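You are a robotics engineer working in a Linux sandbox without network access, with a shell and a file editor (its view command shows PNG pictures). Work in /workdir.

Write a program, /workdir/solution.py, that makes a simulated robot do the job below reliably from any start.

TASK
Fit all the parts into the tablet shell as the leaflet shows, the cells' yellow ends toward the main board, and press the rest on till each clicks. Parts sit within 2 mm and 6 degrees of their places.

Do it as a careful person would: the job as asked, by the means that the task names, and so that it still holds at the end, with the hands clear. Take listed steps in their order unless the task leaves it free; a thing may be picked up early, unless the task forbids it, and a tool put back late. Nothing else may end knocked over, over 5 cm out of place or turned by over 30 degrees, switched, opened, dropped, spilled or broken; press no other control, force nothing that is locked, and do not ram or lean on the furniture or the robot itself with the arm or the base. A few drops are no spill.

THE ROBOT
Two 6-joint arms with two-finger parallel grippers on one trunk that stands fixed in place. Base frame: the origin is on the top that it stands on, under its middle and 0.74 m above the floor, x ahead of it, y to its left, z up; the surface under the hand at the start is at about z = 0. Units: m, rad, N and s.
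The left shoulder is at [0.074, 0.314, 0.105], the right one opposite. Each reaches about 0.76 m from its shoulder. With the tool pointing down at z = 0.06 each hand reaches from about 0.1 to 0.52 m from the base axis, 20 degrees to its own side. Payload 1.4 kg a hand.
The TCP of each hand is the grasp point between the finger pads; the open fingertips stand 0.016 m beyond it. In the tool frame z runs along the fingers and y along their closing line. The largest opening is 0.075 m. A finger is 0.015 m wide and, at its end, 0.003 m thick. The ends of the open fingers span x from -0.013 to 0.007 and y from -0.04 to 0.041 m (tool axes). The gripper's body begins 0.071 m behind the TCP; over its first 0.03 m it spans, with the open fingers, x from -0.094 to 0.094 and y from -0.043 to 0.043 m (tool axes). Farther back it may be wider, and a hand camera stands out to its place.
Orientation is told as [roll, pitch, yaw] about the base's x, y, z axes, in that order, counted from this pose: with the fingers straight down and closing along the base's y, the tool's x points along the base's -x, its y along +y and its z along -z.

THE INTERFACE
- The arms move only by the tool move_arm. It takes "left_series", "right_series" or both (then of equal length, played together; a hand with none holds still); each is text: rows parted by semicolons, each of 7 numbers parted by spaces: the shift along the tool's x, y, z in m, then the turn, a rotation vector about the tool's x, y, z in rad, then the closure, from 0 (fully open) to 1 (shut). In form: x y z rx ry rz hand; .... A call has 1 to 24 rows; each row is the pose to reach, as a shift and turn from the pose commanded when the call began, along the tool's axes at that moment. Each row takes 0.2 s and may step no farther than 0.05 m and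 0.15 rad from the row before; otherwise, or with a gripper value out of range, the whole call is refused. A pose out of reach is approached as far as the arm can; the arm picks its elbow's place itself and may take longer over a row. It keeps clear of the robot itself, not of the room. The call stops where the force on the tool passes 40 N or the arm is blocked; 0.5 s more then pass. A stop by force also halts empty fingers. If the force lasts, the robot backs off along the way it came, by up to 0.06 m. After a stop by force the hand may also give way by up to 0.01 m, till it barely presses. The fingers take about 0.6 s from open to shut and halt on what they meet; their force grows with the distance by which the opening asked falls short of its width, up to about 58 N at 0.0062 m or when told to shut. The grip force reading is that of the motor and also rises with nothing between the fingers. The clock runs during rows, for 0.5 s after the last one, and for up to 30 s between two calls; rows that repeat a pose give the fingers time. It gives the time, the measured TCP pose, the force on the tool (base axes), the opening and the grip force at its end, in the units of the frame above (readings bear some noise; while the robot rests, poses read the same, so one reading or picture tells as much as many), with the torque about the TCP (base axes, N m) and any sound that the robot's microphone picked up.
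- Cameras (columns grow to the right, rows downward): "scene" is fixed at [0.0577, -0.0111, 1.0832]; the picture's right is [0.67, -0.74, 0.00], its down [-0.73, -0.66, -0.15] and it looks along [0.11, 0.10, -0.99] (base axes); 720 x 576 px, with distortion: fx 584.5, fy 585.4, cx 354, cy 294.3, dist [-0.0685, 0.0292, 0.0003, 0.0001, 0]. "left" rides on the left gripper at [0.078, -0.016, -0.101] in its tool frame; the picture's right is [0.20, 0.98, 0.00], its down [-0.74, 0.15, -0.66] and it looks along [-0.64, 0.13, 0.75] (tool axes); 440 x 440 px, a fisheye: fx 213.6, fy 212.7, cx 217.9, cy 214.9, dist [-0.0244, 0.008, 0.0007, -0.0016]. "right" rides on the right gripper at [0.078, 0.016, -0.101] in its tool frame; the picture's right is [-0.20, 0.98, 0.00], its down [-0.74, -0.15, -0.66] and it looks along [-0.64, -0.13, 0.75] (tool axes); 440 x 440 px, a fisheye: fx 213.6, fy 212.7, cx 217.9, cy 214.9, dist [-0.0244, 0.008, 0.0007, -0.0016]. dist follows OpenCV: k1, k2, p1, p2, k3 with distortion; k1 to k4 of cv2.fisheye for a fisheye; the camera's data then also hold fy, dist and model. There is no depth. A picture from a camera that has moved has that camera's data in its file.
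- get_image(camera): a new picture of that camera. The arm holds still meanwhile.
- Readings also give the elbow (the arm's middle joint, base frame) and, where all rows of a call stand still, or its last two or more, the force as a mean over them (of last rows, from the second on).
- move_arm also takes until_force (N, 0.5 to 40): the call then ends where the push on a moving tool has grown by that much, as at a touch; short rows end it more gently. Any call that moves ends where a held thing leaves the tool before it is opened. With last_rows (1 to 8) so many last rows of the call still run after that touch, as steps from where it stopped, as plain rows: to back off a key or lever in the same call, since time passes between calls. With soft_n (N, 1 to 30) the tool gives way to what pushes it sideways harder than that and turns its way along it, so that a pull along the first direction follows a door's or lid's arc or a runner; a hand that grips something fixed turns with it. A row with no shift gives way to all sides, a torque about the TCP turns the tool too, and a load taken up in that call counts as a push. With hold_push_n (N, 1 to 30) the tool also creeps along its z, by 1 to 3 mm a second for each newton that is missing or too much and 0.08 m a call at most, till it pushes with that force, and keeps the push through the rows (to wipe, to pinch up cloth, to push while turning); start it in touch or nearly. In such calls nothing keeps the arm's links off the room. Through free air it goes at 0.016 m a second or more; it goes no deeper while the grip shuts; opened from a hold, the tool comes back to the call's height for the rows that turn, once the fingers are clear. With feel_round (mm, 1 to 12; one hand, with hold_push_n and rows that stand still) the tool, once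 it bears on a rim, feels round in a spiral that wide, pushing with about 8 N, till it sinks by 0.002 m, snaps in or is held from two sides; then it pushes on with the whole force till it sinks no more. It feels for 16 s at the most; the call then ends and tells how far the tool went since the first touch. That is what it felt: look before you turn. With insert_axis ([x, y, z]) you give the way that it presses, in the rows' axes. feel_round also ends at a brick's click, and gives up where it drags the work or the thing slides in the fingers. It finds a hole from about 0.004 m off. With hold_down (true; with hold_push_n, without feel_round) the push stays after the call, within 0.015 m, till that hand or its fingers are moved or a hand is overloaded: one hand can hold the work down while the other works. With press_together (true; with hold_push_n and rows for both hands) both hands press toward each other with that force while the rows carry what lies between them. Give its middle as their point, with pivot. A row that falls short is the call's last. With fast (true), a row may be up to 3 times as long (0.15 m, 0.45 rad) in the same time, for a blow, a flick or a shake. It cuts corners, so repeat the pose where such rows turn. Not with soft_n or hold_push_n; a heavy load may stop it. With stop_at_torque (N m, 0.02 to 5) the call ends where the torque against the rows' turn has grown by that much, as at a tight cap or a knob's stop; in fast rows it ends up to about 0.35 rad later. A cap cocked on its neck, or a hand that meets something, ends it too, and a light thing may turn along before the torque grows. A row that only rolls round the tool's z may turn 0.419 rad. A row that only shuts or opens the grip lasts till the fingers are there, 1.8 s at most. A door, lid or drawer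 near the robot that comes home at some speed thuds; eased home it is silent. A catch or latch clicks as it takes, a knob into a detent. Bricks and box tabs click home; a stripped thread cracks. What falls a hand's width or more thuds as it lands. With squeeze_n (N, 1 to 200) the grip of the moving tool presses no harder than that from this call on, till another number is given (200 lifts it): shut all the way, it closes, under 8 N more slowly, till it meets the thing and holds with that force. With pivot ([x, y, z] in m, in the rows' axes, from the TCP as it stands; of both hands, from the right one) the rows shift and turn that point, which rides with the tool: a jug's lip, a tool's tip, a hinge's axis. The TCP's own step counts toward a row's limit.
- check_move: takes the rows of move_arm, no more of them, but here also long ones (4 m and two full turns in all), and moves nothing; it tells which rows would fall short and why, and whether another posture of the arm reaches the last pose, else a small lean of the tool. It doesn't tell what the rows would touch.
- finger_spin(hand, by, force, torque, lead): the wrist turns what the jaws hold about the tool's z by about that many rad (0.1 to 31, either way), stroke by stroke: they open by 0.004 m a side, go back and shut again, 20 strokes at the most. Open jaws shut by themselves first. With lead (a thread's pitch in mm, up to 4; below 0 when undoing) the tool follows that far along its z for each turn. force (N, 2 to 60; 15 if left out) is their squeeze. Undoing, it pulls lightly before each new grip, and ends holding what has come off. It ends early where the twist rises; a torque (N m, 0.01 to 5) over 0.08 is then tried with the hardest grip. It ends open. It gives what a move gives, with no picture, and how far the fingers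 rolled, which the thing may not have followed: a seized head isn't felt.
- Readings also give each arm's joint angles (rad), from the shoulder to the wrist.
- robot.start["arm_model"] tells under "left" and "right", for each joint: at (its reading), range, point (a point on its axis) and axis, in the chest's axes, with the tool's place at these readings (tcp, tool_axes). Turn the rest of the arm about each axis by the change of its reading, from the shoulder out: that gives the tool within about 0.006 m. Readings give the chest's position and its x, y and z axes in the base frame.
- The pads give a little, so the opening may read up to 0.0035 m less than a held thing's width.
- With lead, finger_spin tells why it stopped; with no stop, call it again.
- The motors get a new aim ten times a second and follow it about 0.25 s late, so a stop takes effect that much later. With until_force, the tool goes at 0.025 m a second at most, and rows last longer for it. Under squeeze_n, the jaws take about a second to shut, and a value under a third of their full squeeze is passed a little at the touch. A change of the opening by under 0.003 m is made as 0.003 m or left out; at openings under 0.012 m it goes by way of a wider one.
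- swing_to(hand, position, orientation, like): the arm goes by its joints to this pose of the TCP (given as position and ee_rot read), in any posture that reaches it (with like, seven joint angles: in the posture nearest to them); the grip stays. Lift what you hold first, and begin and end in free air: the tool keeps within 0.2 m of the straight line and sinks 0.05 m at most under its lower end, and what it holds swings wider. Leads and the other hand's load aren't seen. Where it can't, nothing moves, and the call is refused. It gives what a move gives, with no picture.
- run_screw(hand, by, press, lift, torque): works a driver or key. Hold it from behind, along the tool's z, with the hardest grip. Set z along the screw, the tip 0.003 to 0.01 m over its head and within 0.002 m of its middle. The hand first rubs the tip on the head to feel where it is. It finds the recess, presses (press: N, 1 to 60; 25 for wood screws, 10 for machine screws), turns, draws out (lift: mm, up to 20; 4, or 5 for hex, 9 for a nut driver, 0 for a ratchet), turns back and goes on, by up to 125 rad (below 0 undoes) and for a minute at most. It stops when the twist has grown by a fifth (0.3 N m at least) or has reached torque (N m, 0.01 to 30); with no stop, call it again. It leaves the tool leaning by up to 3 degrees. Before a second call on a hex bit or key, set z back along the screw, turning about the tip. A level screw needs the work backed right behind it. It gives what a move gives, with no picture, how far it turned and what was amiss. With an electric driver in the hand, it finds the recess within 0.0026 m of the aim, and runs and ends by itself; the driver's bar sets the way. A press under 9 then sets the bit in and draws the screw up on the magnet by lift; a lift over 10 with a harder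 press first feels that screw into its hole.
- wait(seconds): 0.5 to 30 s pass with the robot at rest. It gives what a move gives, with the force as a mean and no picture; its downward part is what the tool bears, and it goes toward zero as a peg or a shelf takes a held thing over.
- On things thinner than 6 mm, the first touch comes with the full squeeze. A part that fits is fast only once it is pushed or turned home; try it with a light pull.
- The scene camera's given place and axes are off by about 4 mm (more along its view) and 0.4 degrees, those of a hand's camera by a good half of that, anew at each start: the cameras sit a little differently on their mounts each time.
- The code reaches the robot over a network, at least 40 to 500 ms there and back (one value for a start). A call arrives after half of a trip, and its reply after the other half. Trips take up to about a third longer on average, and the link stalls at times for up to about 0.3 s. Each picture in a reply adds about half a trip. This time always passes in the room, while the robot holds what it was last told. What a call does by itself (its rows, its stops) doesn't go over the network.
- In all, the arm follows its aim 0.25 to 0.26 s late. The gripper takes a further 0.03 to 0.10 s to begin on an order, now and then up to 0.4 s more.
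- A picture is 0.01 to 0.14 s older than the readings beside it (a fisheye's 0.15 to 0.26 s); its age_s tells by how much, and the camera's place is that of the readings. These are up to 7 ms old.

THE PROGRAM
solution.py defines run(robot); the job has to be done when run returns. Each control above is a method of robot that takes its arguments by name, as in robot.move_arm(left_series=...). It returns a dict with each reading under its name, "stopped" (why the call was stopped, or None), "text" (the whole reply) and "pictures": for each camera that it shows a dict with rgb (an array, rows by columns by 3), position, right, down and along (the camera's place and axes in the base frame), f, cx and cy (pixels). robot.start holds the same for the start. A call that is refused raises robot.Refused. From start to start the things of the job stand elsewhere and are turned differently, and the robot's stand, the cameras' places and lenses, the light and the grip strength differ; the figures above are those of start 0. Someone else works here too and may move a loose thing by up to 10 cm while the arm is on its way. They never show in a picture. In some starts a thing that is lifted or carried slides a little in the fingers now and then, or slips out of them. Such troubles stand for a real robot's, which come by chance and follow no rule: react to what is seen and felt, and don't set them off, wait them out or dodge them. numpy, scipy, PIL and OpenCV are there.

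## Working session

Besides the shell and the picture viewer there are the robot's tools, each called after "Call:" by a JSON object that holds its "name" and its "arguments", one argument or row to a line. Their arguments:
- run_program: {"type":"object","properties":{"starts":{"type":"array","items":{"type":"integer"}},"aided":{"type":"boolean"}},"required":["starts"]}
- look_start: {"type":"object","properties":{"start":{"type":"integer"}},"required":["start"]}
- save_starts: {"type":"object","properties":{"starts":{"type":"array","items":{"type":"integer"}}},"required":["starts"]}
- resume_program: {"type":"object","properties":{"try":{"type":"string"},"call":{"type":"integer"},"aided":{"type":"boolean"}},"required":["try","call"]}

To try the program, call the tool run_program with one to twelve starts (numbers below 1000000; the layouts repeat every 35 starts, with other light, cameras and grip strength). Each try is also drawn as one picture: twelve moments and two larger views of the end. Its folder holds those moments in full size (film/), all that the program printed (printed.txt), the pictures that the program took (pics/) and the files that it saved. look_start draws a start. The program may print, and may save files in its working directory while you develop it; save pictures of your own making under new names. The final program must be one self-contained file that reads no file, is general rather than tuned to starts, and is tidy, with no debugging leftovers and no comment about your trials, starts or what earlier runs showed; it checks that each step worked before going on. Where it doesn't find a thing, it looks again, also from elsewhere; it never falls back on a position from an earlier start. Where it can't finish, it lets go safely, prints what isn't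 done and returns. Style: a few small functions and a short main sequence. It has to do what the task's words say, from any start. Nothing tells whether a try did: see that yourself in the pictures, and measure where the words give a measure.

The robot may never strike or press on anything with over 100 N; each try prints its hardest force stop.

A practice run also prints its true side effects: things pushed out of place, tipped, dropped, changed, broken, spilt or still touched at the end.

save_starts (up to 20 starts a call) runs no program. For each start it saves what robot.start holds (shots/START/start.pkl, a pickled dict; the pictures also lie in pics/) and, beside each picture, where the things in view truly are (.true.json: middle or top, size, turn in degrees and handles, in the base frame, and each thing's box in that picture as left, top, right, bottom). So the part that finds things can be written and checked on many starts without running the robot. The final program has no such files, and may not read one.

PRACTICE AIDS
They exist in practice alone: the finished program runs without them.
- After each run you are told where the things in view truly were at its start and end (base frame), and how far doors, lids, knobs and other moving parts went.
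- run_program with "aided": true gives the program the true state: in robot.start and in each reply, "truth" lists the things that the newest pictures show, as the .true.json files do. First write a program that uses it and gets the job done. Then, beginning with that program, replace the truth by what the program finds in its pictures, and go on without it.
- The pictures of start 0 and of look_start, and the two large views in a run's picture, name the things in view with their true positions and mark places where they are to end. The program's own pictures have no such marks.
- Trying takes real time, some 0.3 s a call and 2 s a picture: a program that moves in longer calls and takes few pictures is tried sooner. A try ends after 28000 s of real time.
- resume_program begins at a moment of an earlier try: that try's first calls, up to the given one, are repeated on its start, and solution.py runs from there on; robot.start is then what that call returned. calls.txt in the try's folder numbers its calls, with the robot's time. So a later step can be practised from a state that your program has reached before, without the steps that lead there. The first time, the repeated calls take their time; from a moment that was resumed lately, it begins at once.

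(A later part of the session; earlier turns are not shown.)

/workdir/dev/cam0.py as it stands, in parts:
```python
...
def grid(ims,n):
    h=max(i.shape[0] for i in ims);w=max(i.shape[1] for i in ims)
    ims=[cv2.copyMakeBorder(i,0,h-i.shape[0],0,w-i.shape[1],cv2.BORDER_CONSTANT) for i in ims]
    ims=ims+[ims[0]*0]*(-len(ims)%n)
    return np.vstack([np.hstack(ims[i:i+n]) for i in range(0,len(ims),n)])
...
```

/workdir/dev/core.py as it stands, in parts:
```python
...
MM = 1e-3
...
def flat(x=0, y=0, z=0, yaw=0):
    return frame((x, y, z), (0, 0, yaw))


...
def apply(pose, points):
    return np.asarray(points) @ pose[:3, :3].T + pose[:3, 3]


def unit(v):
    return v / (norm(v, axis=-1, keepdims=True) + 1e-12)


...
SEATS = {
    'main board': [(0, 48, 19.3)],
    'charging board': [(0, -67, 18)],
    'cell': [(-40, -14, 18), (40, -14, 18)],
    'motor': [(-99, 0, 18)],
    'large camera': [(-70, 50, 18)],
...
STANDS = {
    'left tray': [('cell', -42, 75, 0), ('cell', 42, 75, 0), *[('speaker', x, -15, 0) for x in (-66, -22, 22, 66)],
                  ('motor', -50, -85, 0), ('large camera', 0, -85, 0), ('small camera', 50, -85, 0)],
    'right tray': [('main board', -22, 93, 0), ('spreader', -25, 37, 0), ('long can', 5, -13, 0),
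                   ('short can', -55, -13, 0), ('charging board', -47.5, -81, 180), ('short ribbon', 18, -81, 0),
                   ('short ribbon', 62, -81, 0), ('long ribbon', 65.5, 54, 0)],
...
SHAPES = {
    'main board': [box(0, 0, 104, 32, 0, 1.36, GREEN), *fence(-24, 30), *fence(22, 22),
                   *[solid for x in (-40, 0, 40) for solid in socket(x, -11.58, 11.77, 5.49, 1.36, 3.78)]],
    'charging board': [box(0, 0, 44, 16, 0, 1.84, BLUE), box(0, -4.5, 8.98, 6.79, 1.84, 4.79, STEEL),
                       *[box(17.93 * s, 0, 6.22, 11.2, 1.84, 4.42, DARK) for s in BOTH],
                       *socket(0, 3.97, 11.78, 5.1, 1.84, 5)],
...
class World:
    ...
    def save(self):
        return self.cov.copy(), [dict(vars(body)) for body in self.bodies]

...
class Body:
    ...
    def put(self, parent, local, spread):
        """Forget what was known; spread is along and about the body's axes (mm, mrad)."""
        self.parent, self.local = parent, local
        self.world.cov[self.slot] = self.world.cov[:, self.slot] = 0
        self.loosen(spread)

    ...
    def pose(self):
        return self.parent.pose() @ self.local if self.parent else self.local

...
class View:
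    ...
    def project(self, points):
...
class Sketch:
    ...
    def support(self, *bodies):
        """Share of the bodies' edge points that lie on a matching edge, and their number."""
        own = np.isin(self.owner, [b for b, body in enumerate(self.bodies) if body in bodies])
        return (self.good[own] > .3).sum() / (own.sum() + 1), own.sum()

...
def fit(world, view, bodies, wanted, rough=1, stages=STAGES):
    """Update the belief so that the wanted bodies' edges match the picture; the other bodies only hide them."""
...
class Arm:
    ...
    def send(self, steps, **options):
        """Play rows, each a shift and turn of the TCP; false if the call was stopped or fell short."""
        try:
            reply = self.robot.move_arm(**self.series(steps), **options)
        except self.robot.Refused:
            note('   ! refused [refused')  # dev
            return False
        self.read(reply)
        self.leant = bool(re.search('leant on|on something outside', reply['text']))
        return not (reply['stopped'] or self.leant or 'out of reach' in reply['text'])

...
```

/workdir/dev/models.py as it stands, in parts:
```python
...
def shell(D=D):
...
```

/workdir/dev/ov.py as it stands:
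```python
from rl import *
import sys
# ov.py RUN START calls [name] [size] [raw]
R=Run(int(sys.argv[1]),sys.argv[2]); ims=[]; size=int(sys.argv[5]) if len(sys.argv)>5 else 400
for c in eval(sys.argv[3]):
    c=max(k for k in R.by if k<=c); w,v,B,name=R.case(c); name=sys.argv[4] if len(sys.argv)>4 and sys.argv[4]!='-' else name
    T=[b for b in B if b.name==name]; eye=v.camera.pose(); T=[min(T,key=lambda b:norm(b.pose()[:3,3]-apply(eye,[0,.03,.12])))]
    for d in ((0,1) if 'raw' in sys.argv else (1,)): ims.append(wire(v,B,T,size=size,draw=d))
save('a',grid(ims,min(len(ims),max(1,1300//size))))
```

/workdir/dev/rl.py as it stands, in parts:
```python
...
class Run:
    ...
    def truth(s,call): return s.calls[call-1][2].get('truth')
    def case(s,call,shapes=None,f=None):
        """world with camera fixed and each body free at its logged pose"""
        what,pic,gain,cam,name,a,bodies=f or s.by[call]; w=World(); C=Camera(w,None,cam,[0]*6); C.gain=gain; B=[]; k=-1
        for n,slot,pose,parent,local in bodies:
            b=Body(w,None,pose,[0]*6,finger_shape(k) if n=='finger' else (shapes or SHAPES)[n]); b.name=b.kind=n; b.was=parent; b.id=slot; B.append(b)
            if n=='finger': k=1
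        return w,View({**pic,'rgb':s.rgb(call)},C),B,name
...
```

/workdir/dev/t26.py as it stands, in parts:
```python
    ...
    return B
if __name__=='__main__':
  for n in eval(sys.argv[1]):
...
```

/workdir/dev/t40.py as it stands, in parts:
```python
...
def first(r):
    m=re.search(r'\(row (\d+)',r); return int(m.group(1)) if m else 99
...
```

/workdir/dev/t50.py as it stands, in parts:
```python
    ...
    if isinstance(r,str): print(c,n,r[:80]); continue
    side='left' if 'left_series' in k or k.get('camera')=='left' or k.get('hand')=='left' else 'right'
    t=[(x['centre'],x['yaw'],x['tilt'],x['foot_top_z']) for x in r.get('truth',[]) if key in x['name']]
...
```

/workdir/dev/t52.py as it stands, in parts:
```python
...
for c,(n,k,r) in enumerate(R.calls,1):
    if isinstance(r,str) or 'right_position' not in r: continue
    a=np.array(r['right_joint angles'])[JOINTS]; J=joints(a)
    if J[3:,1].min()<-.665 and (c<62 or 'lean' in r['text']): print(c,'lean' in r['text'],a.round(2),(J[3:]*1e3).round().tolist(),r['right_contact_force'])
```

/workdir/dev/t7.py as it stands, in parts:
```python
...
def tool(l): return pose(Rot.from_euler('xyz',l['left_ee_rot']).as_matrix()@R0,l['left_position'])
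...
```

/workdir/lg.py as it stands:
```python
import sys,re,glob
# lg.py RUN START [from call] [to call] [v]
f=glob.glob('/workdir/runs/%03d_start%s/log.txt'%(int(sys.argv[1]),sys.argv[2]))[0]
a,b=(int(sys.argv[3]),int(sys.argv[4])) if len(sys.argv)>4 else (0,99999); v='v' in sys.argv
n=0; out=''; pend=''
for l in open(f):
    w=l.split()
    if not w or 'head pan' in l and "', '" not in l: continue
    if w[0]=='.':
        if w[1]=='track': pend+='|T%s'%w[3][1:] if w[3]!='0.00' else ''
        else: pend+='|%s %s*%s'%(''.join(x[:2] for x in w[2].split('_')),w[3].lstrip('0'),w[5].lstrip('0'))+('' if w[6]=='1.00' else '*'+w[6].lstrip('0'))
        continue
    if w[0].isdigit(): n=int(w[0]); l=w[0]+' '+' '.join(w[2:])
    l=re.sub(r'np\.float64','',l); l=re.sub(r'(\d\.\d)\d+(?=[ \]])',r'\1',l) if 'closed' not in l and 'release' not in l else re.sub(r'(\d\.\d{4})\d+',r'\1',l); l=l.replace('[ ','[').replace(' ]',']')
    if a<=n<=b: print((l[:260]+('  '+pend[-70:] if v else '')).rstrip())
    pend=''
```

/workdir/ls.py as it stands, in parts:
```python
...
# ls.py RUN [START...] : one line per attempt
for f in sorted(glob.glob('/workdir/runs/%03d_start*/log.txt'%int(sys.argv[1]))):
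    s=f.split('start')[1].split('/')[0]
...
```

View /workdir/v/a.png

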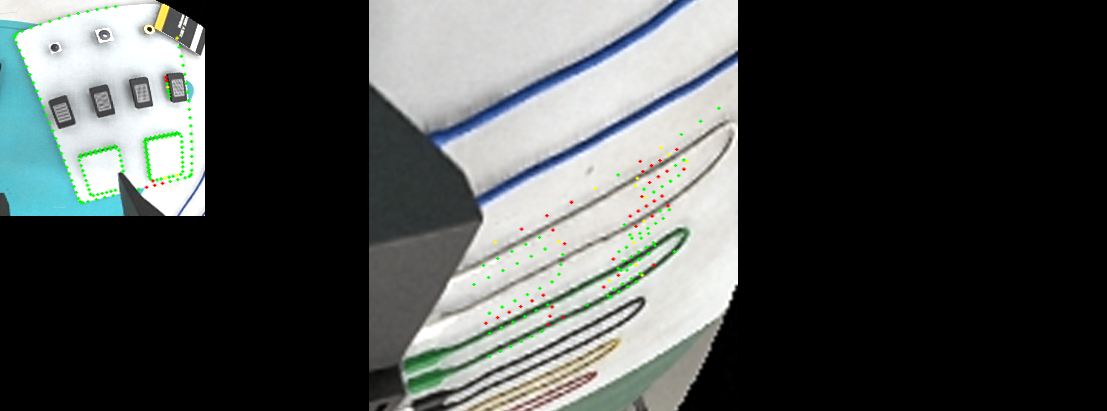

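```bash
cd /workdir/dev; cat > t61.py <<'E'
from rl import *
import sys
vec=lambda l:np.array(l[l.index('[')+1:l.index(']')].split(),float)
R=Run(int(sys.argv[1]),sys.argv[2]); a,b=int(sys.argv[3]),int(sys.argv[4]); key=sys.argv[5]; t0=p0=None
for l in open(R.dir+'/log.txt'):
    w=l.split()
    if len(w)<3 or not w[0].isdigit() or not a<=int(w[0])<=b or w[2] not in('drop','lies','laid','slid','press','DONE') or '[' not in l: continue
    c=int(w[0]); k=max(i for i in range(c+1) if R.calls[i-1][0]=='move_arm'); side='left' if 'left_series' in R.calls[k-1][1] else 'right'
    p=np.array(R.calls[k-1][2][side+'_position'])*1e3
    T=[x for x in R.truth(c) or [] if key in x['name']]; t=min(T,key=lambda x:norm(np.array(x['centre'])*1e3-p)) if T else None
    if p0 is None: p0=p
    s=lambda v:np.array([-v[1],v[0],v[2]])
    print(c,w[2],vec(l)[[0,1,2,5]].round(1) if w[2]!='press' else ' '.join(w[3:]),'| true',t and (s(np.array(t['centre'])*1e3).round().astype(int).tolist(),t['yaw'],t['tilt']),'| tool',s(p-p0).round(1),s(np.array(R.calls[k-1][2][side+'_contact_force'])))
E
python3 t61.py 25 187 50 112 main; python3 t61.py 25 187 310 347 batt;  python3 t61.py 25 190 585 614 "long sh";  python3 t61.py 25 190 630 699 "short sh"; python3 t61.py 25 193 650 690 speak
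```

```text
75 drop [0.4 0.7 3.1 0.6] | true ([-87, 365, 24], -90.0, 1) | tool [-0.  0.  0.] [-1.9 -1.4  0.6]
78 lies [2.8 2.  1.5 1.7] | true ([-87, 365, 22], -90.0, 0) | tool [-0.7 -1.7 23. ] [ 0.3  0.1 -0.8]
82 laid [2.7 2.  1.5 1.9] | true ([-87, 365, 22], -90.0, 0) | tool [ 3.4 -0.9 26.2] [ 0.5  0.9 -0.5]
90 slid [2.6 1.9 1.7 1.7] | true ([-87, 365, 22], -90.0, 1) | tool [ 1.4 -0.2 -0.2] [2.4 0.2 3.2]
92 slid [2.5 1.9 1.7 2.5] | true ([-87, 365, 22], -90.0, 2) | tool [ 1.1 -0.4 -0.4] [2.2 1.2 4.9]
94 slid [2.5 2.  1.8 2.3] | true ([-87, 365, 22], -90.0, 3) | tool [ 1.  -0.5 -0.5] [2.6 1.  4.4]
96 slid [2.5 1.9 1.8 1.8] | true ([-87, 365, 22], -90.0, 3) | tool [ 0.7 -0.7 -0.7] [2.5 1.4 5.6]
98 slid [2.5 1.9 1.8 2. ] | true ([-87, 365, 22], -90.0, 3) | tool [ 0.3 -0.8 -0.9] [2.8 1.2 5.2]
100 slid [2.5 1.9 1.8 1.4] | true ([-87, 365, 22], -90.0, 3) | tool [-0.1 -1.  -1.1] [3.2 1.7 4.4]
102 slid [2.6 1.9 1.7 1. ] | true ([-87, 365, 22], -90.0, 3) | tool [-0.8 -1.4 -1.1] [3.2 1.9 4. ]
104 slid [2.4 1.9 1.8 1.5] | true ([-87, 365, 22], -90.0, 3) | tool [-2.8 -2.  -1. ] [2.6 0.  2.5]
106 slid [2.5 1.9 1.8 0.5] | true ([-87, 365, 22], -90.0, 3) | tool [-4.8 -2.9 -1.4] [3.3 1.2 4.3]
316 drop [-0.3  0.2  4.3  1.2] | true ([-51, 304, 24], -90.0, 0) | tool [-0.  0.  0.] [-0.1  0.   0. ]
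319 lies [-0.6  2.7  1.3 24.8] | true ([-51, 304, 21], -89.0, 2) | tool [ 1.1  1.2 22.7] [ 1.5  1.7 -0.1]
323 laid [-0.6  2.5  1.4 22.9] | true ([-51, 304, 21], -89.0, 2) | tool [ 0.2  3.8 25.6] [ 1.4  1.4 -0.3]
327 slid [-0.6  2.5  1.4 24.9] | true ([-51, 304, 21], -89.0, 2) | tool [0.8 2.9 0.8] [-0.2  1.5  4.9]
329 slid [-0.6  2.5  1.4 25.2] | true ([-51, 304, 21], -89.0, 2) | tool [1.5 2.  0.9] [0.1 1.4 5.2]
331 slid [-0.5  2.4  1.4 25.4] | true ([-51, 304, 21], -89.0, 2) | tool [1.4 1.8 0.9] [0.1 2.5 4.7]
333 slid [-0.3  1.7  1.5 23.6] | true ([-50, 303, 21], -89.0, 2) | tool [1.5 1.  0.7] [-0.   2.4  5.5]
335 slid [-0.3  1.4  1.5 22.1] | true ([-50, 303, 21], -89.0, 2) | tool [1.6 0.6 0.7] [-0.2  2.1  6.6]
337 slid [-0.2  1.3  1.5 22.8] | true ([-50, 303, 21], -89.0, 2) | tool [1.8 0.2 0.8] [-0.6  2.7  5.3]
339 slid [-0.2  1.   1.5 20.7] | true ([-50, 302, 21], -89.0, 2) | tool [ 1.8 -0.1  0.8] [-0.   2.6  4. ]
341 slid [ 0.1 -0.8  0.8 -1.6] | true ([-50, 301, 20], -90.0, 0) | tool [ 1.9 -2.9  0.1] [-0.2  2.5  2.4]
343 slid [ 0.2 -0.8  0.5 -1.9] | true ([-50, 301, 20], -90.0, 0) | tool [ 2.1 -3.  -0.1] [-0.9  0.6  4.7]
347 DONE [ 0.1 -0.3 -0.1 -0.6] | true ([-50, 301, 20], -90.0, 0) | tool [  2.6 -10.   31.4] [ 0.5 -1.  -1.1]
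589 drop [-0.3 -0.1  5.5  2. ] | true ([185, 369, 28], -91.0, 1) | tool [-0.  0.  0.] [ 0.4 -0.9 -0.1]
592 lies [ 0.9 -0.3  1.  -6. ] | true ([186, 369, 24], -91.0, 0) | tool [-0.3 -0.2 21.4] [-0.4 -1.3 -0.7]
596 laid [ 1.1 -0.3  0.8 -6.8] | true ([186, 369, 24], -91.0, 0) | tool [ 3.8 -0.7 24.1] [ 0.9 -0.9 -1. ]
600 slid [ 3.   0.4  0.7 -7.6] | true ([186, 370, 24], -91.0, 0) | tool [ 2.1 -0.3  1.4] [0.5 0.4 5.3]
602 slid [  2.6   0.2   0.5 -12.1] | true ([186, 369, 24], -91.0, 0) | tool [ 1.1 -0.6  1.3] [ 1.2 -0.3  5.8]
604 slid [  2.7  -0.1   0.3 -17.3] | true ([185, 369, 24], -91.0, 0) | tool [ 0.4 -1.1  1.3] [ 2.3 -1.1  6.1]
606 slid [  0.9   0.2   1.9 -23.8] | true ([186, 369, 24], -91.0, 0) | tool [-1.4 -1.   1.7] [ 0.5 -1.1  2.5]
608 slid [  1.   -0.    1.6 -36.9] | true ([185, 369, 24], -91.0, 0) | tool [-2.1 -0.7  1.3] [ 2.2 -2.6  4.6]
610 slid [  0.6   0.1   1.7 -40.8] | true ([185, 369, 24], -91.0, 0) | tool [-2.6 -0.7  1.3] [ 2.8 -1.   4.3]
611 press (0, 0) 13 [-0.4 -2.8 10.9] ['snap'] | true ([186, 369, 22], -92.0, 0) | tool [-2.6 -1.  -1.1] [ 2.8 -0.4 10.9]
614 DONE [ 0.3 -0.1  0.1 -1.9] | true ([186, 369, 23], -92.0, 0) | tool [-4.8 -6.2 17.6] [ 1.1 -1.2 -0.5]
636 drop [ 0.   0.2  5.4 -2.3] | true ([231, 370, 29], -90.0, 1) | tool [-0.  0.  0.] [-0.3  1.5  0.2]
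639 lies [-1.   1.6  0.4  5.6] | true ([230, 371, 24], -90.0, 0) | tool [ 0.5  0.5 22.8] [ 0.2 -0.6  1. ]
643 laid [-1.2  2.7  0.6 -4.4] | true ([230, 371, 24], -90.0, 0) | tool [-0.   0.6 27.6] [-0.   0.1 -1.5]
649 slid [ -2.2   2.1   1.1 -14.2] | true ([230, 371, 22], -90.0, 0) | tool [1.3 1.4 1.5] [-0.5  1.8  3.4]
651 slid [ -2.3   2.1   1.  -13.9] | true ([230, 371, 22], -90.0, 0) | tool [2.  1.4 1.3] [-0.6  0.8  4.7]
653 slid [ -2.3   2.    0.9 -17.2] | true ([230, 371, 22], -90.0, 0) | tool [2.6 1.  1.5] [-0.8  0.3  3.9]
655 slid [ -2.2   2.2   0.8 -18.3] | true ([230, 371, 22], -90.0, 0) | tool [3.  0.8 1.6] [-1.3  1.4  3.7]
657 slid [ -2.2   1.9   0.8 -14. ] | true ([230, 371, 22], -90.0, 0) | tool [3.6 0.5 1.9] [-2.1  0.6  4.4]
659 slid [ -2.2   0.6   0.8 -20.1] | true ([230, 371, 22], -90.0, 0) | tool [4.3 0.2 2.1] [-1.9  1.7  3.6]
661 slid [ -2.1   0.    1.  -20.9] | true ([230, 371, 22], -90.0, 0) | tool [ 5.1 -0.1  1.9] [-1.2  1.5  5.3]
663 slid [ -2.4   0.2   1.3 -17.2] | true ([230, 371, 22], -90.0, 0) | tool [ 6.4 -0.2  2. ] [-2.   1.8  4.9]
665 slid [ -2.4   0.2   1.6 -17.2] | true ([230, 371, 22], -90.0, 0) | tool [ 8.1 -0.3  2. ] [-2.1  0.5  3.8]
672 laid [ -2.9   0.5   2.1 -15. ] | true ([230, 371, 22], -90.0, 0) | tool [-0.9 -1.4 25.8] [-0.3 -2.2  0.5]
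680 slid [ -3.    0.8   2.2 -22.3] | true ([230, 371, 23], -90.0, 2) | tool [-0.4  7.2  1.4] [-0.8  0.6  5.7]
682 slid [ -3.1   0.7   2.2 -17.8] | true ([230, 371, 23], -90.0, 2) | tool [0.5 7.4 1.6] [-0.9  0.3  5.7]
684 slid [ -3.1   2.1   2.3 -22.5] | true ([230, 371, 23], -90.0, 1) | tool [1.1 7.3 1.6] [-1.3  0.7  5.3]
686 slid [ -3.1   2.    2.3 -20.9] | true ([230, 371, 22], -90.0, 0) | tool [1.8 6.7 1.6] [-2.8 -0.1  6.1]
688 slid [ -3.    1.9   2.4 -24.1] | true ([230, 371, 22], -90.0, 0) | tool [4.  6.4 1.9] [-1.7  0.5  4.7]
690 slid [ -2.9   1.9   2.4 -20.8] | true ([230, 371, 22], -90.0, 0) | tool [5.9 6.2 2. ] [-1.8  2.1  4.6]
692 slid [ -2.9   1.4   2.5 -30.8] | true ([230, 371, 22], -90.0, 0) | tool [8.4 5.2 2.4] [-1.3  1.2  3.7]
694 slid [ -3.    1.    2.8 -35.5] | true ([230, 371, 22], -90.0, 0) | tool [10.2  5.1  2.3] [-1.7  1.6  4.5]
696 slid [ -3.1   0.6   3.4 -38.6] | true ([230, 371, 22], -90.0, 0) | tool [14.3  4.   2.3] [-2.8  1.6  3.9]
658 drop [-0.1 -0.   3.6  0.3] | true ([210, 366, 23], -90.0, 2) | tool [-0.  0.  0.] [ 0.3 -1.2 -0.9]
661 lies [-0.5  2.8  2.1 20.2] | true ([210, 366, 22], -88.0, 4) | tool [ 0.7 -1.8 21.3] [-0.2  0.5 -0.8]
665 laid [-0.5  2.7  2.4 25.5] | true ([210, 366, 22], -88.0, 4) | tool [ 4.7  2.9 26.4] [-1.1  0.4 -0.8]
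669 slid [-0.4  2.8  2.  21.9] | true ([210, 366, 22], -88.0, 4) | tool [0.3 2.4 3.1] [-0.2  1.4  6. ]
671 slid [-0.4  3.   1.9 21.4] | true ([210, 366, 22], -88.0, 4) | tool [0.3 2.1 3.1] [0.1 2.3 5.3]
673 slid [-0.4  3.   1.9 24.4] | true ([210, 366, 22], -88.0, 4) | tool [0.3 1.9 3.1] [0.8 2.6 4.9]
675 slid [-0.4  3.1  1.8 24.4] | true ([210, 366, 22], -88.0, 4) | tool [0.3 1.8 3.3] [0.4 1.6 4.4]
677 slid [-0.4  3.1  1.8 26.1] | true ([210, 366, 22], -88.0, 4) | tool [0.3 1.3 3.3] [1.1 2.4 4.9]
679 slid [-0.4  3.2  1.8 26.4] | true ([210, 366, 22], -88.0, 4) | tool [0.5 0.8 3.2] [0.2 2.8 4.3]
681 slid [-0.4  3.2  1.8 26. ] | true ([210, 366, 22], -88.0, 4) | tool [ 0.7 -0.1  3.1] [-0.2  3.3  3.7]
683 slid [-0.4  3.   1.8 25.1] | true ([210, 366, 22], -88.0, 4) | tool [ 0.7 -1.9  3. ] [1.3 2.4 4.1]
685 slid [-0.4  3.   1.7 28.6] | true ([210, 366, 22], -88.0, 4) | tool [ 0.5 -3.8  2.9] [0.8 2.4 3.4]
```

```bash
cd /workdir/dev; cat > t60.py <<'E'
from rl import *
import sys,re,collections
vec=lambda l:np.array(l[l.index('[')+1:l.index(']')].split(),float)
D=collections.defaultdict(list)
for r in map(int,[a for a in sys.argv[1:] if a.isdigit()]):
  for d in sorted(glob.glob('/workdir/runs/%03d_start*'%r)):
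    R=Run(r,d.split('start')[1]); cur=None
    T=[x for c in R.calls[::-1] if not isinstance(c[2],str) for x in c[2].get('truth',[]) if 'charging' in x['name'] and x['centre'][2]>.018]
    if not T: continue
    origin=np.array(T[0]['centre'])+[.067,0,0]
    for l in open(d+'/log.txt'):
        w=l.split()
        if len(w)<3 or not w[0].isdigit(): continue
        c=int(w[0])
        if w[2]=='PART': cur=dict(name=' '.join(w[3:-1]))
        elif w[2]=='clasp': cur['clasp']=vec(l)
        elif w[2]=='in': cur['hand']=vec(l)
        elif w[2]=='drop' and '[' in l and abs(vec(l)[:2]).max()<3 and c in R.by:
            f=R.by[c]; B=f[6]; part=[b for b in B if b[3]=='tool' and b[0]==cur['name']]; shell=[b for b in B if b[0]=='shell']
            if not part or not shell or not R.truth(c): continue
            P=part[0][2]; tool=P@inv(part[0][4]); C=np.concatenate([s.corners for s in SHAPES[cur['name']]]); mid=apply(inv(shell[0][2])@P,(C.min(0)+C.max(0))/2)
            if abs(mid[1])>.09: continue
            t=min(R.truth(c),key=lambda x:norm(np.array(x['centre'])-P[:3,3]-[0,0,.002]))
            if norm(np.array(t['centre'])-P[:3,3])>.014: continue
            e=(np.array([mid[1],-mid[0],mid[2]])+origin*[1,1,0]-t['centre'])*1e3
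            fw=unit(np.r_[-tool[:2,0],0]); sd=np.cross([0,0,1],fw)
            D[cur['name']].append([e@fw,e@sd,e[2]])
            if 'v' in sys.argv and norm(e[:2])>1: print(d.split('start')[1],c,cur['name'][:12].ljust(12),'err fw/side/z',np.round(D[cur['name']][-1],1),'clasp',np.round(cur['clasp'][:3],1),'hand',np.round(cur['hand'][:3],1))
for k,v in D.items(): print(k.ljust(15),len(v),np.mean(v,0).round(2),np.std(v,0).round(2))
E
python3 t60.py 25 v; rm -f ../v/a.png; python3 ov.py 25 190 "[625,627,636,639,643,649]" "short can" 400
```

```text
187 369 motor        err fw/side/z [ 0.7 -1.8  0.2] clasp [0.1 0.4 1.7] hand [0.1 0.4 1.8]
187 486 small camera err fw/side/z [ 1.1  1.  -0.5] clasp [-1.1 -0.2  1. ] hand [-1.1 -0.3  1.1]
187 608 small camera err fw/side/z [-1.8 -0.6  3.9] clasp [ 0.1 -0.5 -0.1] hand [ 0.1 -0.5 -0. ]
187 748 small camera err fw/side/z [ 1.4  0.2 -1.6] clasp [-1.   2.4  1.4] hand [-1.   2.3  1.3]
187 990 speaker      err fw/side/z [ 1.  -0.3  0.1] clasp [-0.1 -0.5  1. ] hand [-0.2 -0.5  0.8]
187 1279 long can     err fw/side/z [-2.8 -0.1  2.3] clasp [-0.3  0.1  0.4] hand [-0.4  0.1  0.2]
187 1395 long can     err fw/side/z [ 0.5 -1.7  6.4] clasp [ 2.1 -0.3  0.8] hand [ 0.1 -1.1  8.6]
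193 453 small camera err fw/side/z [-1.7  0.6  2.7] clasp [0.2 0.5 0.8] hand [0.3 0.5 1. ]
193 972 long can     err fw/side/z [ 1.4 -0.6 -0.3] clasp [-0.5 -0.2 -1.3] hand [-0.6 -0.3 -1.4]
193 1100 long can     err fw/side/z [-0.8 -1.3 -0.2] clasp [0.2 0.  2.5] hand [0.2 0.1 2.6]
193 1158 short can    err fw/side/z [ 1.7 -1.1 -0.9] clasp [-0.1 -0.2 -0.8] hand [-0.1 -0.3 -0.7]
main board      5 [-0.01  0.07  0.38] [0.25 0.09 0.21]
charging board  5 [ 0.06 -0.13  0.16] [0.38 0.22 0.65]
motor           3 [ 0.22 -0.3   0.3 ] [0.43 1.09 0.24]
cell            4 [0.02 0.26 0.51] [0.18 0.14 0.26]
large camera    3 [ 0.37  0.1  -0.04] [0.27 0.3  0.34]
small camera    6 [-0.41  0.08  1.41] [1.24 0.58 1.96]
speaker         10 [ 0.23 -0.18  0.43] [0.39 0.17 0.7 ]
long can        5 [-0.33 -0.86  2.39] [1.43 0.56 2.52]
short can       1 [ 1.72 -1.1  -0.89] [0. 0. 0.]
```

View /workdir/v/a.png

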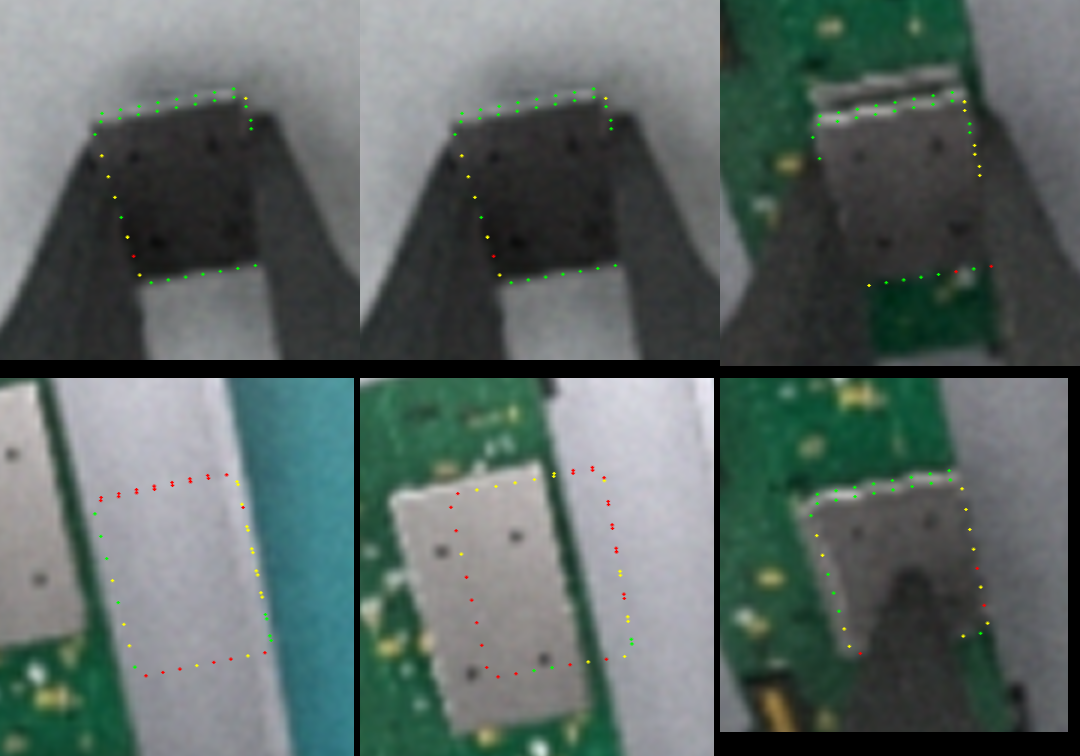

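```bash
cd /workdir/dev; cat > t62.py <<'E'
from rl import *
import sys
np.set_printoptions(precision=1,suppress=True,linewidth=200)
name=sys.argv[1]; key={'short can':'short shield','long can':'long shield','small camera':'small cam','motor':'motor','spreader':'copper'}[name]
for r,s in eval(sys.argv[2]):
    R=Run(r,s); on=False; L=[]
    for l in open(R.dir+'/log.txt'):
        w=l.split()
        if len(w)<3 or not w[0].isdigit(): continue
        if w[2]=='PART': on=' '.join(w[3:])==name+' 0'
        if on and w[2] in('miss','clasp','in','drop','lies','laid'): L.append((int(w[0]),w[2]))
    print(r,s)
    for c,k in L:
        F=[f for f in R.fits if f[1].get('call')==c and f[0]=='match' and f[4]==name]
        if not F or k=='drop': continue
        f=F[0]; P=[b for b in f[6] if b[0]==name][0]; cam=f[3]; fw=unit(cam[:3,2]*[1,1,0]); sd=np.cross([0,0,1],fw)
        t=[x for x in R.truth(c) if key in x['name']]
        loc=P[4][:3,3]*1e3 if P[3]!='tool' else None
        sh=[b for b in f[6] if b[0]=='shell']
        print('  ',c,k,P[3],loc,'range %.1f'%(norm(P[2][:3,3]-cam[:3,3])*1e3),'in shell',(inv(sh[0][2])@P[2])[:3,3]*1e3 if sh and P[3]=='tool' else '','true',t and (np.array(t[0]['centre'])*1e3,t[0]['foot_top_z']),'sup %.2f'%f[5][0],'fw',fw[:2])
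E
python3 t62.py "short can" "[(25,190),(25,193),(24,174)]" | cut -c1-200
```

```text
25 190
   621 miss right tray [-54.2 -12.2  12. ] range 149.0 in shell  true (array([ 261., -437.,   13.]), [0.012, 0.014]) sup 0.71 fw [-0.5 -0.9]
   623 miss right tray [-54.3 -12.2  12. ] range 139.6 in shell  true (array([ 261., -437.,   13.]), [0.012, 0.014]) sup 0.63 fw [-0.5 -0.9]
   625 clasp right tray [-54.3 -13.4  12. ] range 139.0 in shell  true (array([ 259., -437.,   13.]), [0.012, 0.014]) sup 0.75 fw [-0.5 -0.9]
   628 in tool None range 138.9 in shell [22.  53.2 54.7] true (array([ 368., -231.,   56.]), [0.055, 0.058]) sup 0.61 fw [-0.2 -1. ]
   630 miss tool None range 138.8 in shell [21.3 51.9 32.6] true (array([ 367., -230.,   34.]), [0.033, 0.036]) sup 0.61 fw [-0.2 -1. ]
   632 miss tool None range 137.9 in shell [20.7 51.9 30.7] true (array([ 367., -230.,   32.]), [0.03, 0.033]) sup 0.76 fw [-0.3 -1. ]
   634 miss tool None range 138.3 in shell [21.7 53.  27.4] true (array([ 368., -231.,   29.]), [0.027, 0.03]) sup 0.63 fw [-0.3 -1. ]
   636 miss tool None range 138.4 in shell [22.  54.2 27.3] true (array([ 370., -231.,   29.]), [0.027, 0.03]) sup 0.66 fw [-0.2 -1. ]
   639 lies shell [21.  55.6 22.3] range 161.0 in shell  true (array([ 371., -230.,   24.]), [0.023, 0.025]) sup 0.61 fw [-0.2 -1. ]
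   643 laid shell [20.8 56.7 22.5] range 162.2 in shell  true (array([ 371., -230.,   24.]), [0.023, 0.025]) sup 0.67 fw [-0.2 -1. ]
   645 miss shell [20.6 56.6 23. ] range 142.9 in shell  true (array([ 371., -230.,   24.]), [0.023, 0.025]) sup 0.55 fw [-0.2 -1. ]
   647 miss shell [20.6 56.4 23.1] range 142.6 in shell  true (array([ 371., -230.,   24.]), [0.023, 0.025]) sup 0.75 fw [-0.2 -1. ]
   672 laid shell [19.1 54.5 24. ] range 159.4 in shell  true (array([ 371., -230.,   22.]), [0.022, 0.023]) sup 0.68 fw [-0.2 -1. ]
   674 miss shell [19.  54.9 24.2] range 143.7 in shell  true (array([ 371., -230.,   22.]), [0.022, 0.023]) sup 0.47 fw [-0.2 -1. ]
   676 miss shell [18.9 55.3 24. ] range 142.7 in shell  true (array([ 371., -230.,   22.]), [0.022, 0.023]) sup 0.56 fw [-0.2 -1. ]
   678 miss shell [18.9 55.6 24. ] range 142.9 in shell  true (array([ 371., -230.,   22.]), [0.022, 0.023]) sup 0.59 fw [-0.2 -1. ]
25 193
   1143 miss right tray [-54.4 -12.4  12.4] range 148.6 in shell  true (array([ 294., -536.,   13.]), [0.012, 0.014]) sup 0.96 fw [-0.4 -0.9]
   1145 miss right tray [-54.3 -12.3  12.3] range 138.4 in shell  true (array([ 294., -536.,   13.]), [0.012, 0.014]) sup 0.69 fw [-0.4 -0.9]
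   1147 clasp right tray [-54.2 -12.1  12.3] range 138.7 in shell  true (array([ 294., -536.,   13.]), [0.012, 0.014]) sup 0.67 fw [-0.4 -0.9]
   1150 in tool None range 138.7 in shell [26.1 55.6 53.2] true (array([ 371., -335.,   55.]), [0.053, 0.056]) sup 0.74 fw [-0.2 -1. ]
   1152 miss tool None range 138.7 in shell [25.4 55.9 32. ] true (array([ 371., -334.,   34.]), [0.032, 0.035]) sup 0.76 fw [-0.2 -1. ]
   1154 miss tool None range 138.7 in shell [23.2 55.9 25.5] true (array([ 371., -332.,   27.]), [0.026, 0.028]) sup 0.61 fw [-0.2 -1. ]
   1156 miss tool None range 138.6 in shell [23.3 56.4 25.3] true (array([ 372., -332.,   27.]), [0.025, 0.028]) sup 0.58 fw [-0.2 -1. ]
   1158 miss tool None range 138.6 in shell [23.5 55.6 25.5] true (array([ 371., -332.,   27.]), [0.025, 0.028]) sup 0.57 fw [-0.2 -1. ]
   1161 lies shell [22.9 56.9 22.2] range 158.7 in shell  true (array([ 372., -332.,   22.]), [0.022, 0.023]) sup 0.52 fw [-0.2 -1. ]
   1165 laid shell [22.7 57.1 22.3] range 156.5 in shell  true (array([ 372., -332.,   22.]), [0.022, 0.023]) sup 0.60 fw [-0.2 -1. ]
   1167 miss shell [22.7 57.  22.4] range 140.3 in shell  true (array([ 372., -332.,   22.]), [0.022, 0.023]) sup 0.49 fw [-0.2 -1. ]
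   1197 laid shell [18.2 54.9 28.5] range 154.9 in shell  true (array([ 372., -332.,   22.]), [0.022, 0.023]) sup 0.68 fw [-0.2 -1. ]
   1199 miss shell [17.8 55.3 28.7] range 140.2 in shell  true (array([ 372., -332.,   22.]), [0.022, 0.023]) sup 0.33 fw [-0.2 -1. ]
24 174
   566 miss right tray [-54.  -12.7  11.8] range 146.1 in shell  true (array([ 315., -103.,   13.]), [0.012, 0.014]) sup 0.92 fw [ 0.3 -1. ]
   568 miss right tray [-54.  -12.7  11.8] range 139.8 in shell  true (array([ 315., -103.,   13.]), [0.012, 0.014]) sup 0.51 fw [ 0.3 -1. ]
   574 in tool None range 139.9 in shell [20.9 53.3 46.1] true (array([368.,  70.,  48.]), [0.047, 0.049]) sup 0.54 fw [ 0.2 -1. ]
   576 miss tool None range 139.8 in shell [20.9 55.5 32.6] true (array([371.,  70.,  34.]), [0.033, 0.035]) sup 0.54 fw [ 0.2 -1. ]
   578 miss tool None range 139.9 in shell [21.4 53.5 26.5] true (array([369.,  70.,  28.]), [0.027, 0.029]) sup 0.42 fw [ 0.2 -1. ]
   580 miss tool None range 139.8 in shell [22.1 54.4 25.9] true (array([370.,  69.,  27.]), [0.026, 0.029]) sup 0.61 fw [ 0.2 -1. ]
   583 lies shell [19.6 56.7 21.7] range 160.2 in shell  true (array([372.,  72.,  22.]), [0.021, 0.024]) sup 0.46 fw [ 0.2 -1. ]
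```

```bash
cd /workdir/dev; cat > t63.py <<'E'
from rl import *
import sys
ims=[]
def draw(r,s,c,name,local,size=430):
    R=Run(r,s); f=[f for f in R.fits if f[1].get('call')==c and f[0]=='match' and f[4]==name][0]
    w,v,B,_=R.case(c,f=f); P=[b for b in B if b.name==name][0]; par=[b for b in B if b.name==P.was][0]
    P.local=par.pose()@flat(*np.array(local)*MM)
    C=np.concatenate([x.corners for x in P.solids]); uv=v.project(apply(inv(v.camera.pose())@P.pose(),C))
    lo=(uv.min(0)-7).astype(int); hi=(uv.max(0)+8).astype(int); k=int(size/max(hi-lo))
    im=cv2.resize(v.picture['rgb'][lo[1]:hi[1],lo[0]:hi[0]],None,None,k,k,cv2.INTER_CUBIC); im=np.clip(im*(255/np.percentile(im,99)),0,255).astype(np.uint8)
    for i,p in enumerate(uv): cv2.circle(im,tuple(((p-lo+.5)*k-.5).round().astype(int).tolist()),3,(255,0,0) if i>=4 else (0,0,255),-1)
    return im
for a in eval(sys.argv[1]): ims.append(draw(*a))
save('a',grid(ims,3))
E
python3 lg.py 2>/dev/null; python3 ../lg.py 25 190 569 582 | head -5|cut -c1-80; rm -f ../v/a.png; python3 t63.py "[(25,193,1141,'short can',(-55,-13,12)),(25,193,1143,'short can',(-55,-13,12)),(24,174,566,'short can',(-55,-13,12)),(25,190,744,'short can',(22,54,21.9)),(25,190,614,'long can',(-24,54,21.9)),(25,190,576,'long can',(5,-13,12))]"
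```

```text
569 DONE speaker [0.1 0.2 0.0 -0.3 0.1 -1.5]
569 PART long can 0
569 plan 1.4 right lean 0.0 (0, 0, np.False_) False [-24. 54. 21.9]
576 miss [-0.0 0.9 -0. 4.8 -3.6 -5.0] 0.60
578 miss [-0.3 -0.4 -0.8 2.3 -13.2 0.6] 0.73Traceback (most recent call last):
  File "/workdir/dev/t63.py", line 13, in <module>
    for a in eval(sys.argv[1]): ims.append(draw(*a))
                                           ~~~~^^^^
  File "/workdir/dev/t63.py", line 5, in draw
    R=Run(r,s); f=[f for f in R.fits if f[1].get('call')==c and f[0]=='match' and f[4]==name][0]
                  ~~~~~~~~~~~~~~~~~~~~~~~~~~~~~~~~~~~~~~~~~~~~~~~~~~~~~~~~~~~~~~~~~~~~~~~~~~~^^^
IndexError: list index out of range
```

View /workdir/v/a.png

```text
The path /workdir/v/a.png does not exist. Please provide a valid path.
```

```bash
cd /workdir/dev; sed -i "s/f=\[f for f in R.fits if f\[1\].get('call')==c and f\[0\]=='match' and f\[4\]==name\]\[0\]/f=min([f for f in R.fits if f[0]=='match' and f[4]==name],key=lambda f:abs(f[1].get('call',0)-c)); c=f[1]['call']; print(c)/" t63.py; python3 t63.py "[(25,193,1141,'short can',(-55,-13,12)),(25,193,1143,'short can',(-55,-13,12)),(24,174,566,'short can',(-55,-13,12)),(25,190,744,'short can',(22,54,21.9)),(25,190,614,'long can',(-24,54,21.9)),(25,190,576,'long can',(5,-13,12))]"
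```

```text
1140
1143
566
744
614
576
```

View /workdir/v/a.png

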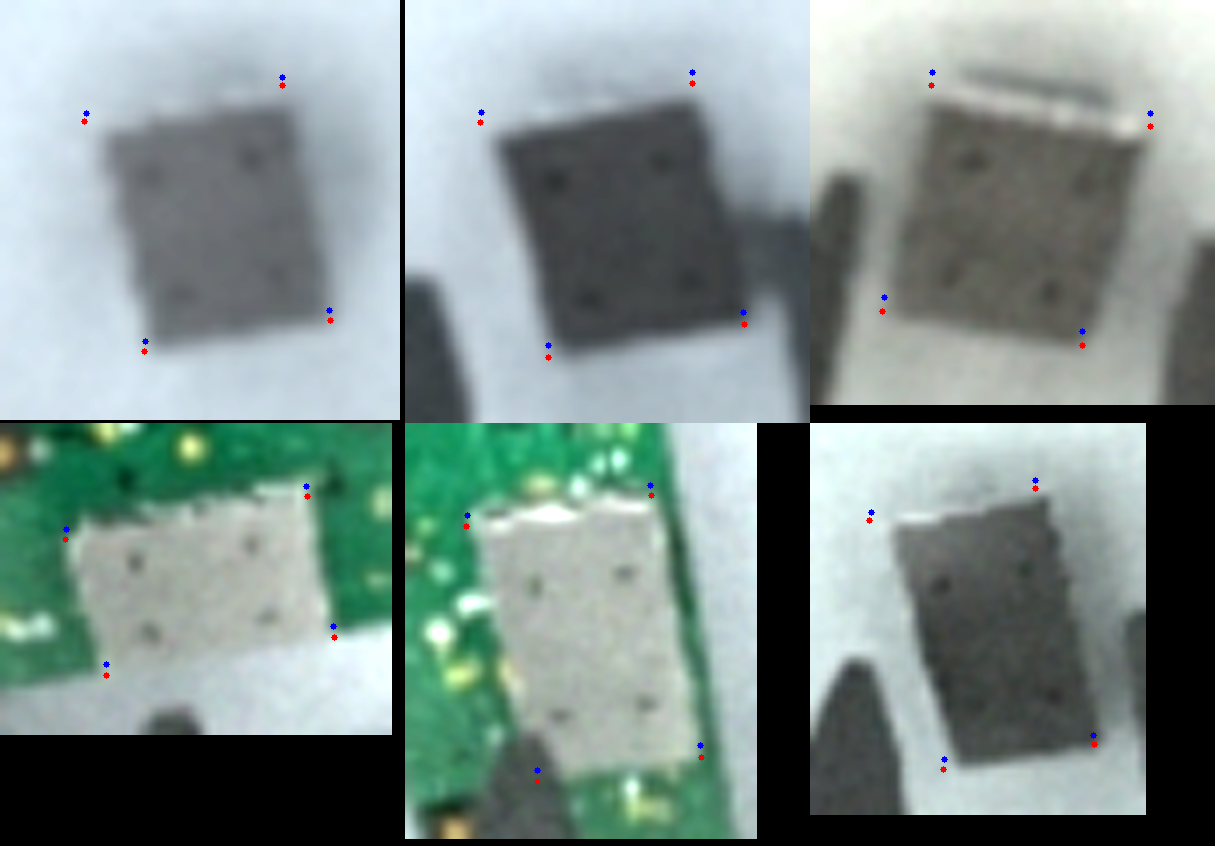

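```bash
cd /workdir/dev; cat > t64.py <<'E'
from rl import *
import sys,collections
np.set_printoptions(precision=2,suppress=True,linewidth=200)
def cases(runs):
    """(name, Run, call, fit record, true local pose, parent name, stage)"""
    for r in runs:
      for d in sorted(glob.glob('/workdir/runs/%03d_start*'%r)):
        R=Run(r,d.split('start')[1]); name=None; first={}
        for f in R.fits:
            if f[0]=='match': first.setdefault((f[1].get('call'),f[4]),f)
        for l in open(d+'/log.txt'):
            w=l.split()
            if len(w)<3 or not w[0].isdigit(): continue
            c=int(w[0])
            if w[2]=='PART': name=' '.join(w[3:-1]); stage='tray' if w[-1]=='0' else None; n=0
            if w[2]=='closed': stage=None
            if (w[2]=='miss' and stage and n<2 or w[2]=='DONE') and (c,name) in first:
                f=first[c,name]; n+=1
                own=[b for b in f[6] if b[0]==name and abs(b[2][0,3]*1e3-f[5][4])<.01 and abs(b[2][1,3]*1e3-f[5][5])<.01]
                if not own or own[0][3] in(None,'tool'): continue
                b=own[0]
                opts=[flat(*np.array(s)*MM) for s in SEATS[name]] if b[3]=='shell' else [flat(x*MM,y*MM,.012,np.radians(a)) for k,x,y,a in STANDS[b[3]] if k==name]
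                yield name,R,c,f,min(opts,key=lambda T:norm(T[:3,3]-b[4][:3,3])),b[3],b[1]
if __name__=='__main__':
    D=collections.defaultdict(list)
    for name,R,c,f,T,par,slot in cases([23,24,25]):
        w,v,B,_=R.case(c,f=f); P=[b for b in B if b.id==slot][0]; S=[b for b in B if b.name==par][0]
        pose=S.pose()@T; pose[:3,:3]=P.pose()[:3,:3]; P.put(None,pose,[1,1,0,0,0,20])
        sk=fit(w,v,B,[P],0)
        if sk is None: continue
        e=(P.pose()[:3,3]-pose[:3,3])*1e3; fw=unit((pose[:3,3]-v.camera.pose()[:3,3])*[1,1,0])
        D[name,par=='shell'].append([e@fw,e@np.cross([0,0,1],fw),sk.support(P)[0]])
    for k in sorted(D): print(k[0].ljust(15),'seat' if k[1] else 'tray',len(D[k]),np.median(D[k],0),np.std(D[k],0))
E
python3 t64.py
```

```text
Traceback (most recent call last):
  File "/workdir/dev/t64.py", line 26, in <module>
    for name,R,c,f,T,par,slot in cases([23,24,25]):
                                 ~~~~~^^^^^^^^^^^^
  File "/workdir/dev/t64.py", line 17, in cases
    if (w[2]=='miss' and stage and n<2 or w[2]=='DONE') and (c,name) in first:
                         ^^^^^
UnboundLocalError: cannot access local variable 'stage' where it is not associated with a value
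```

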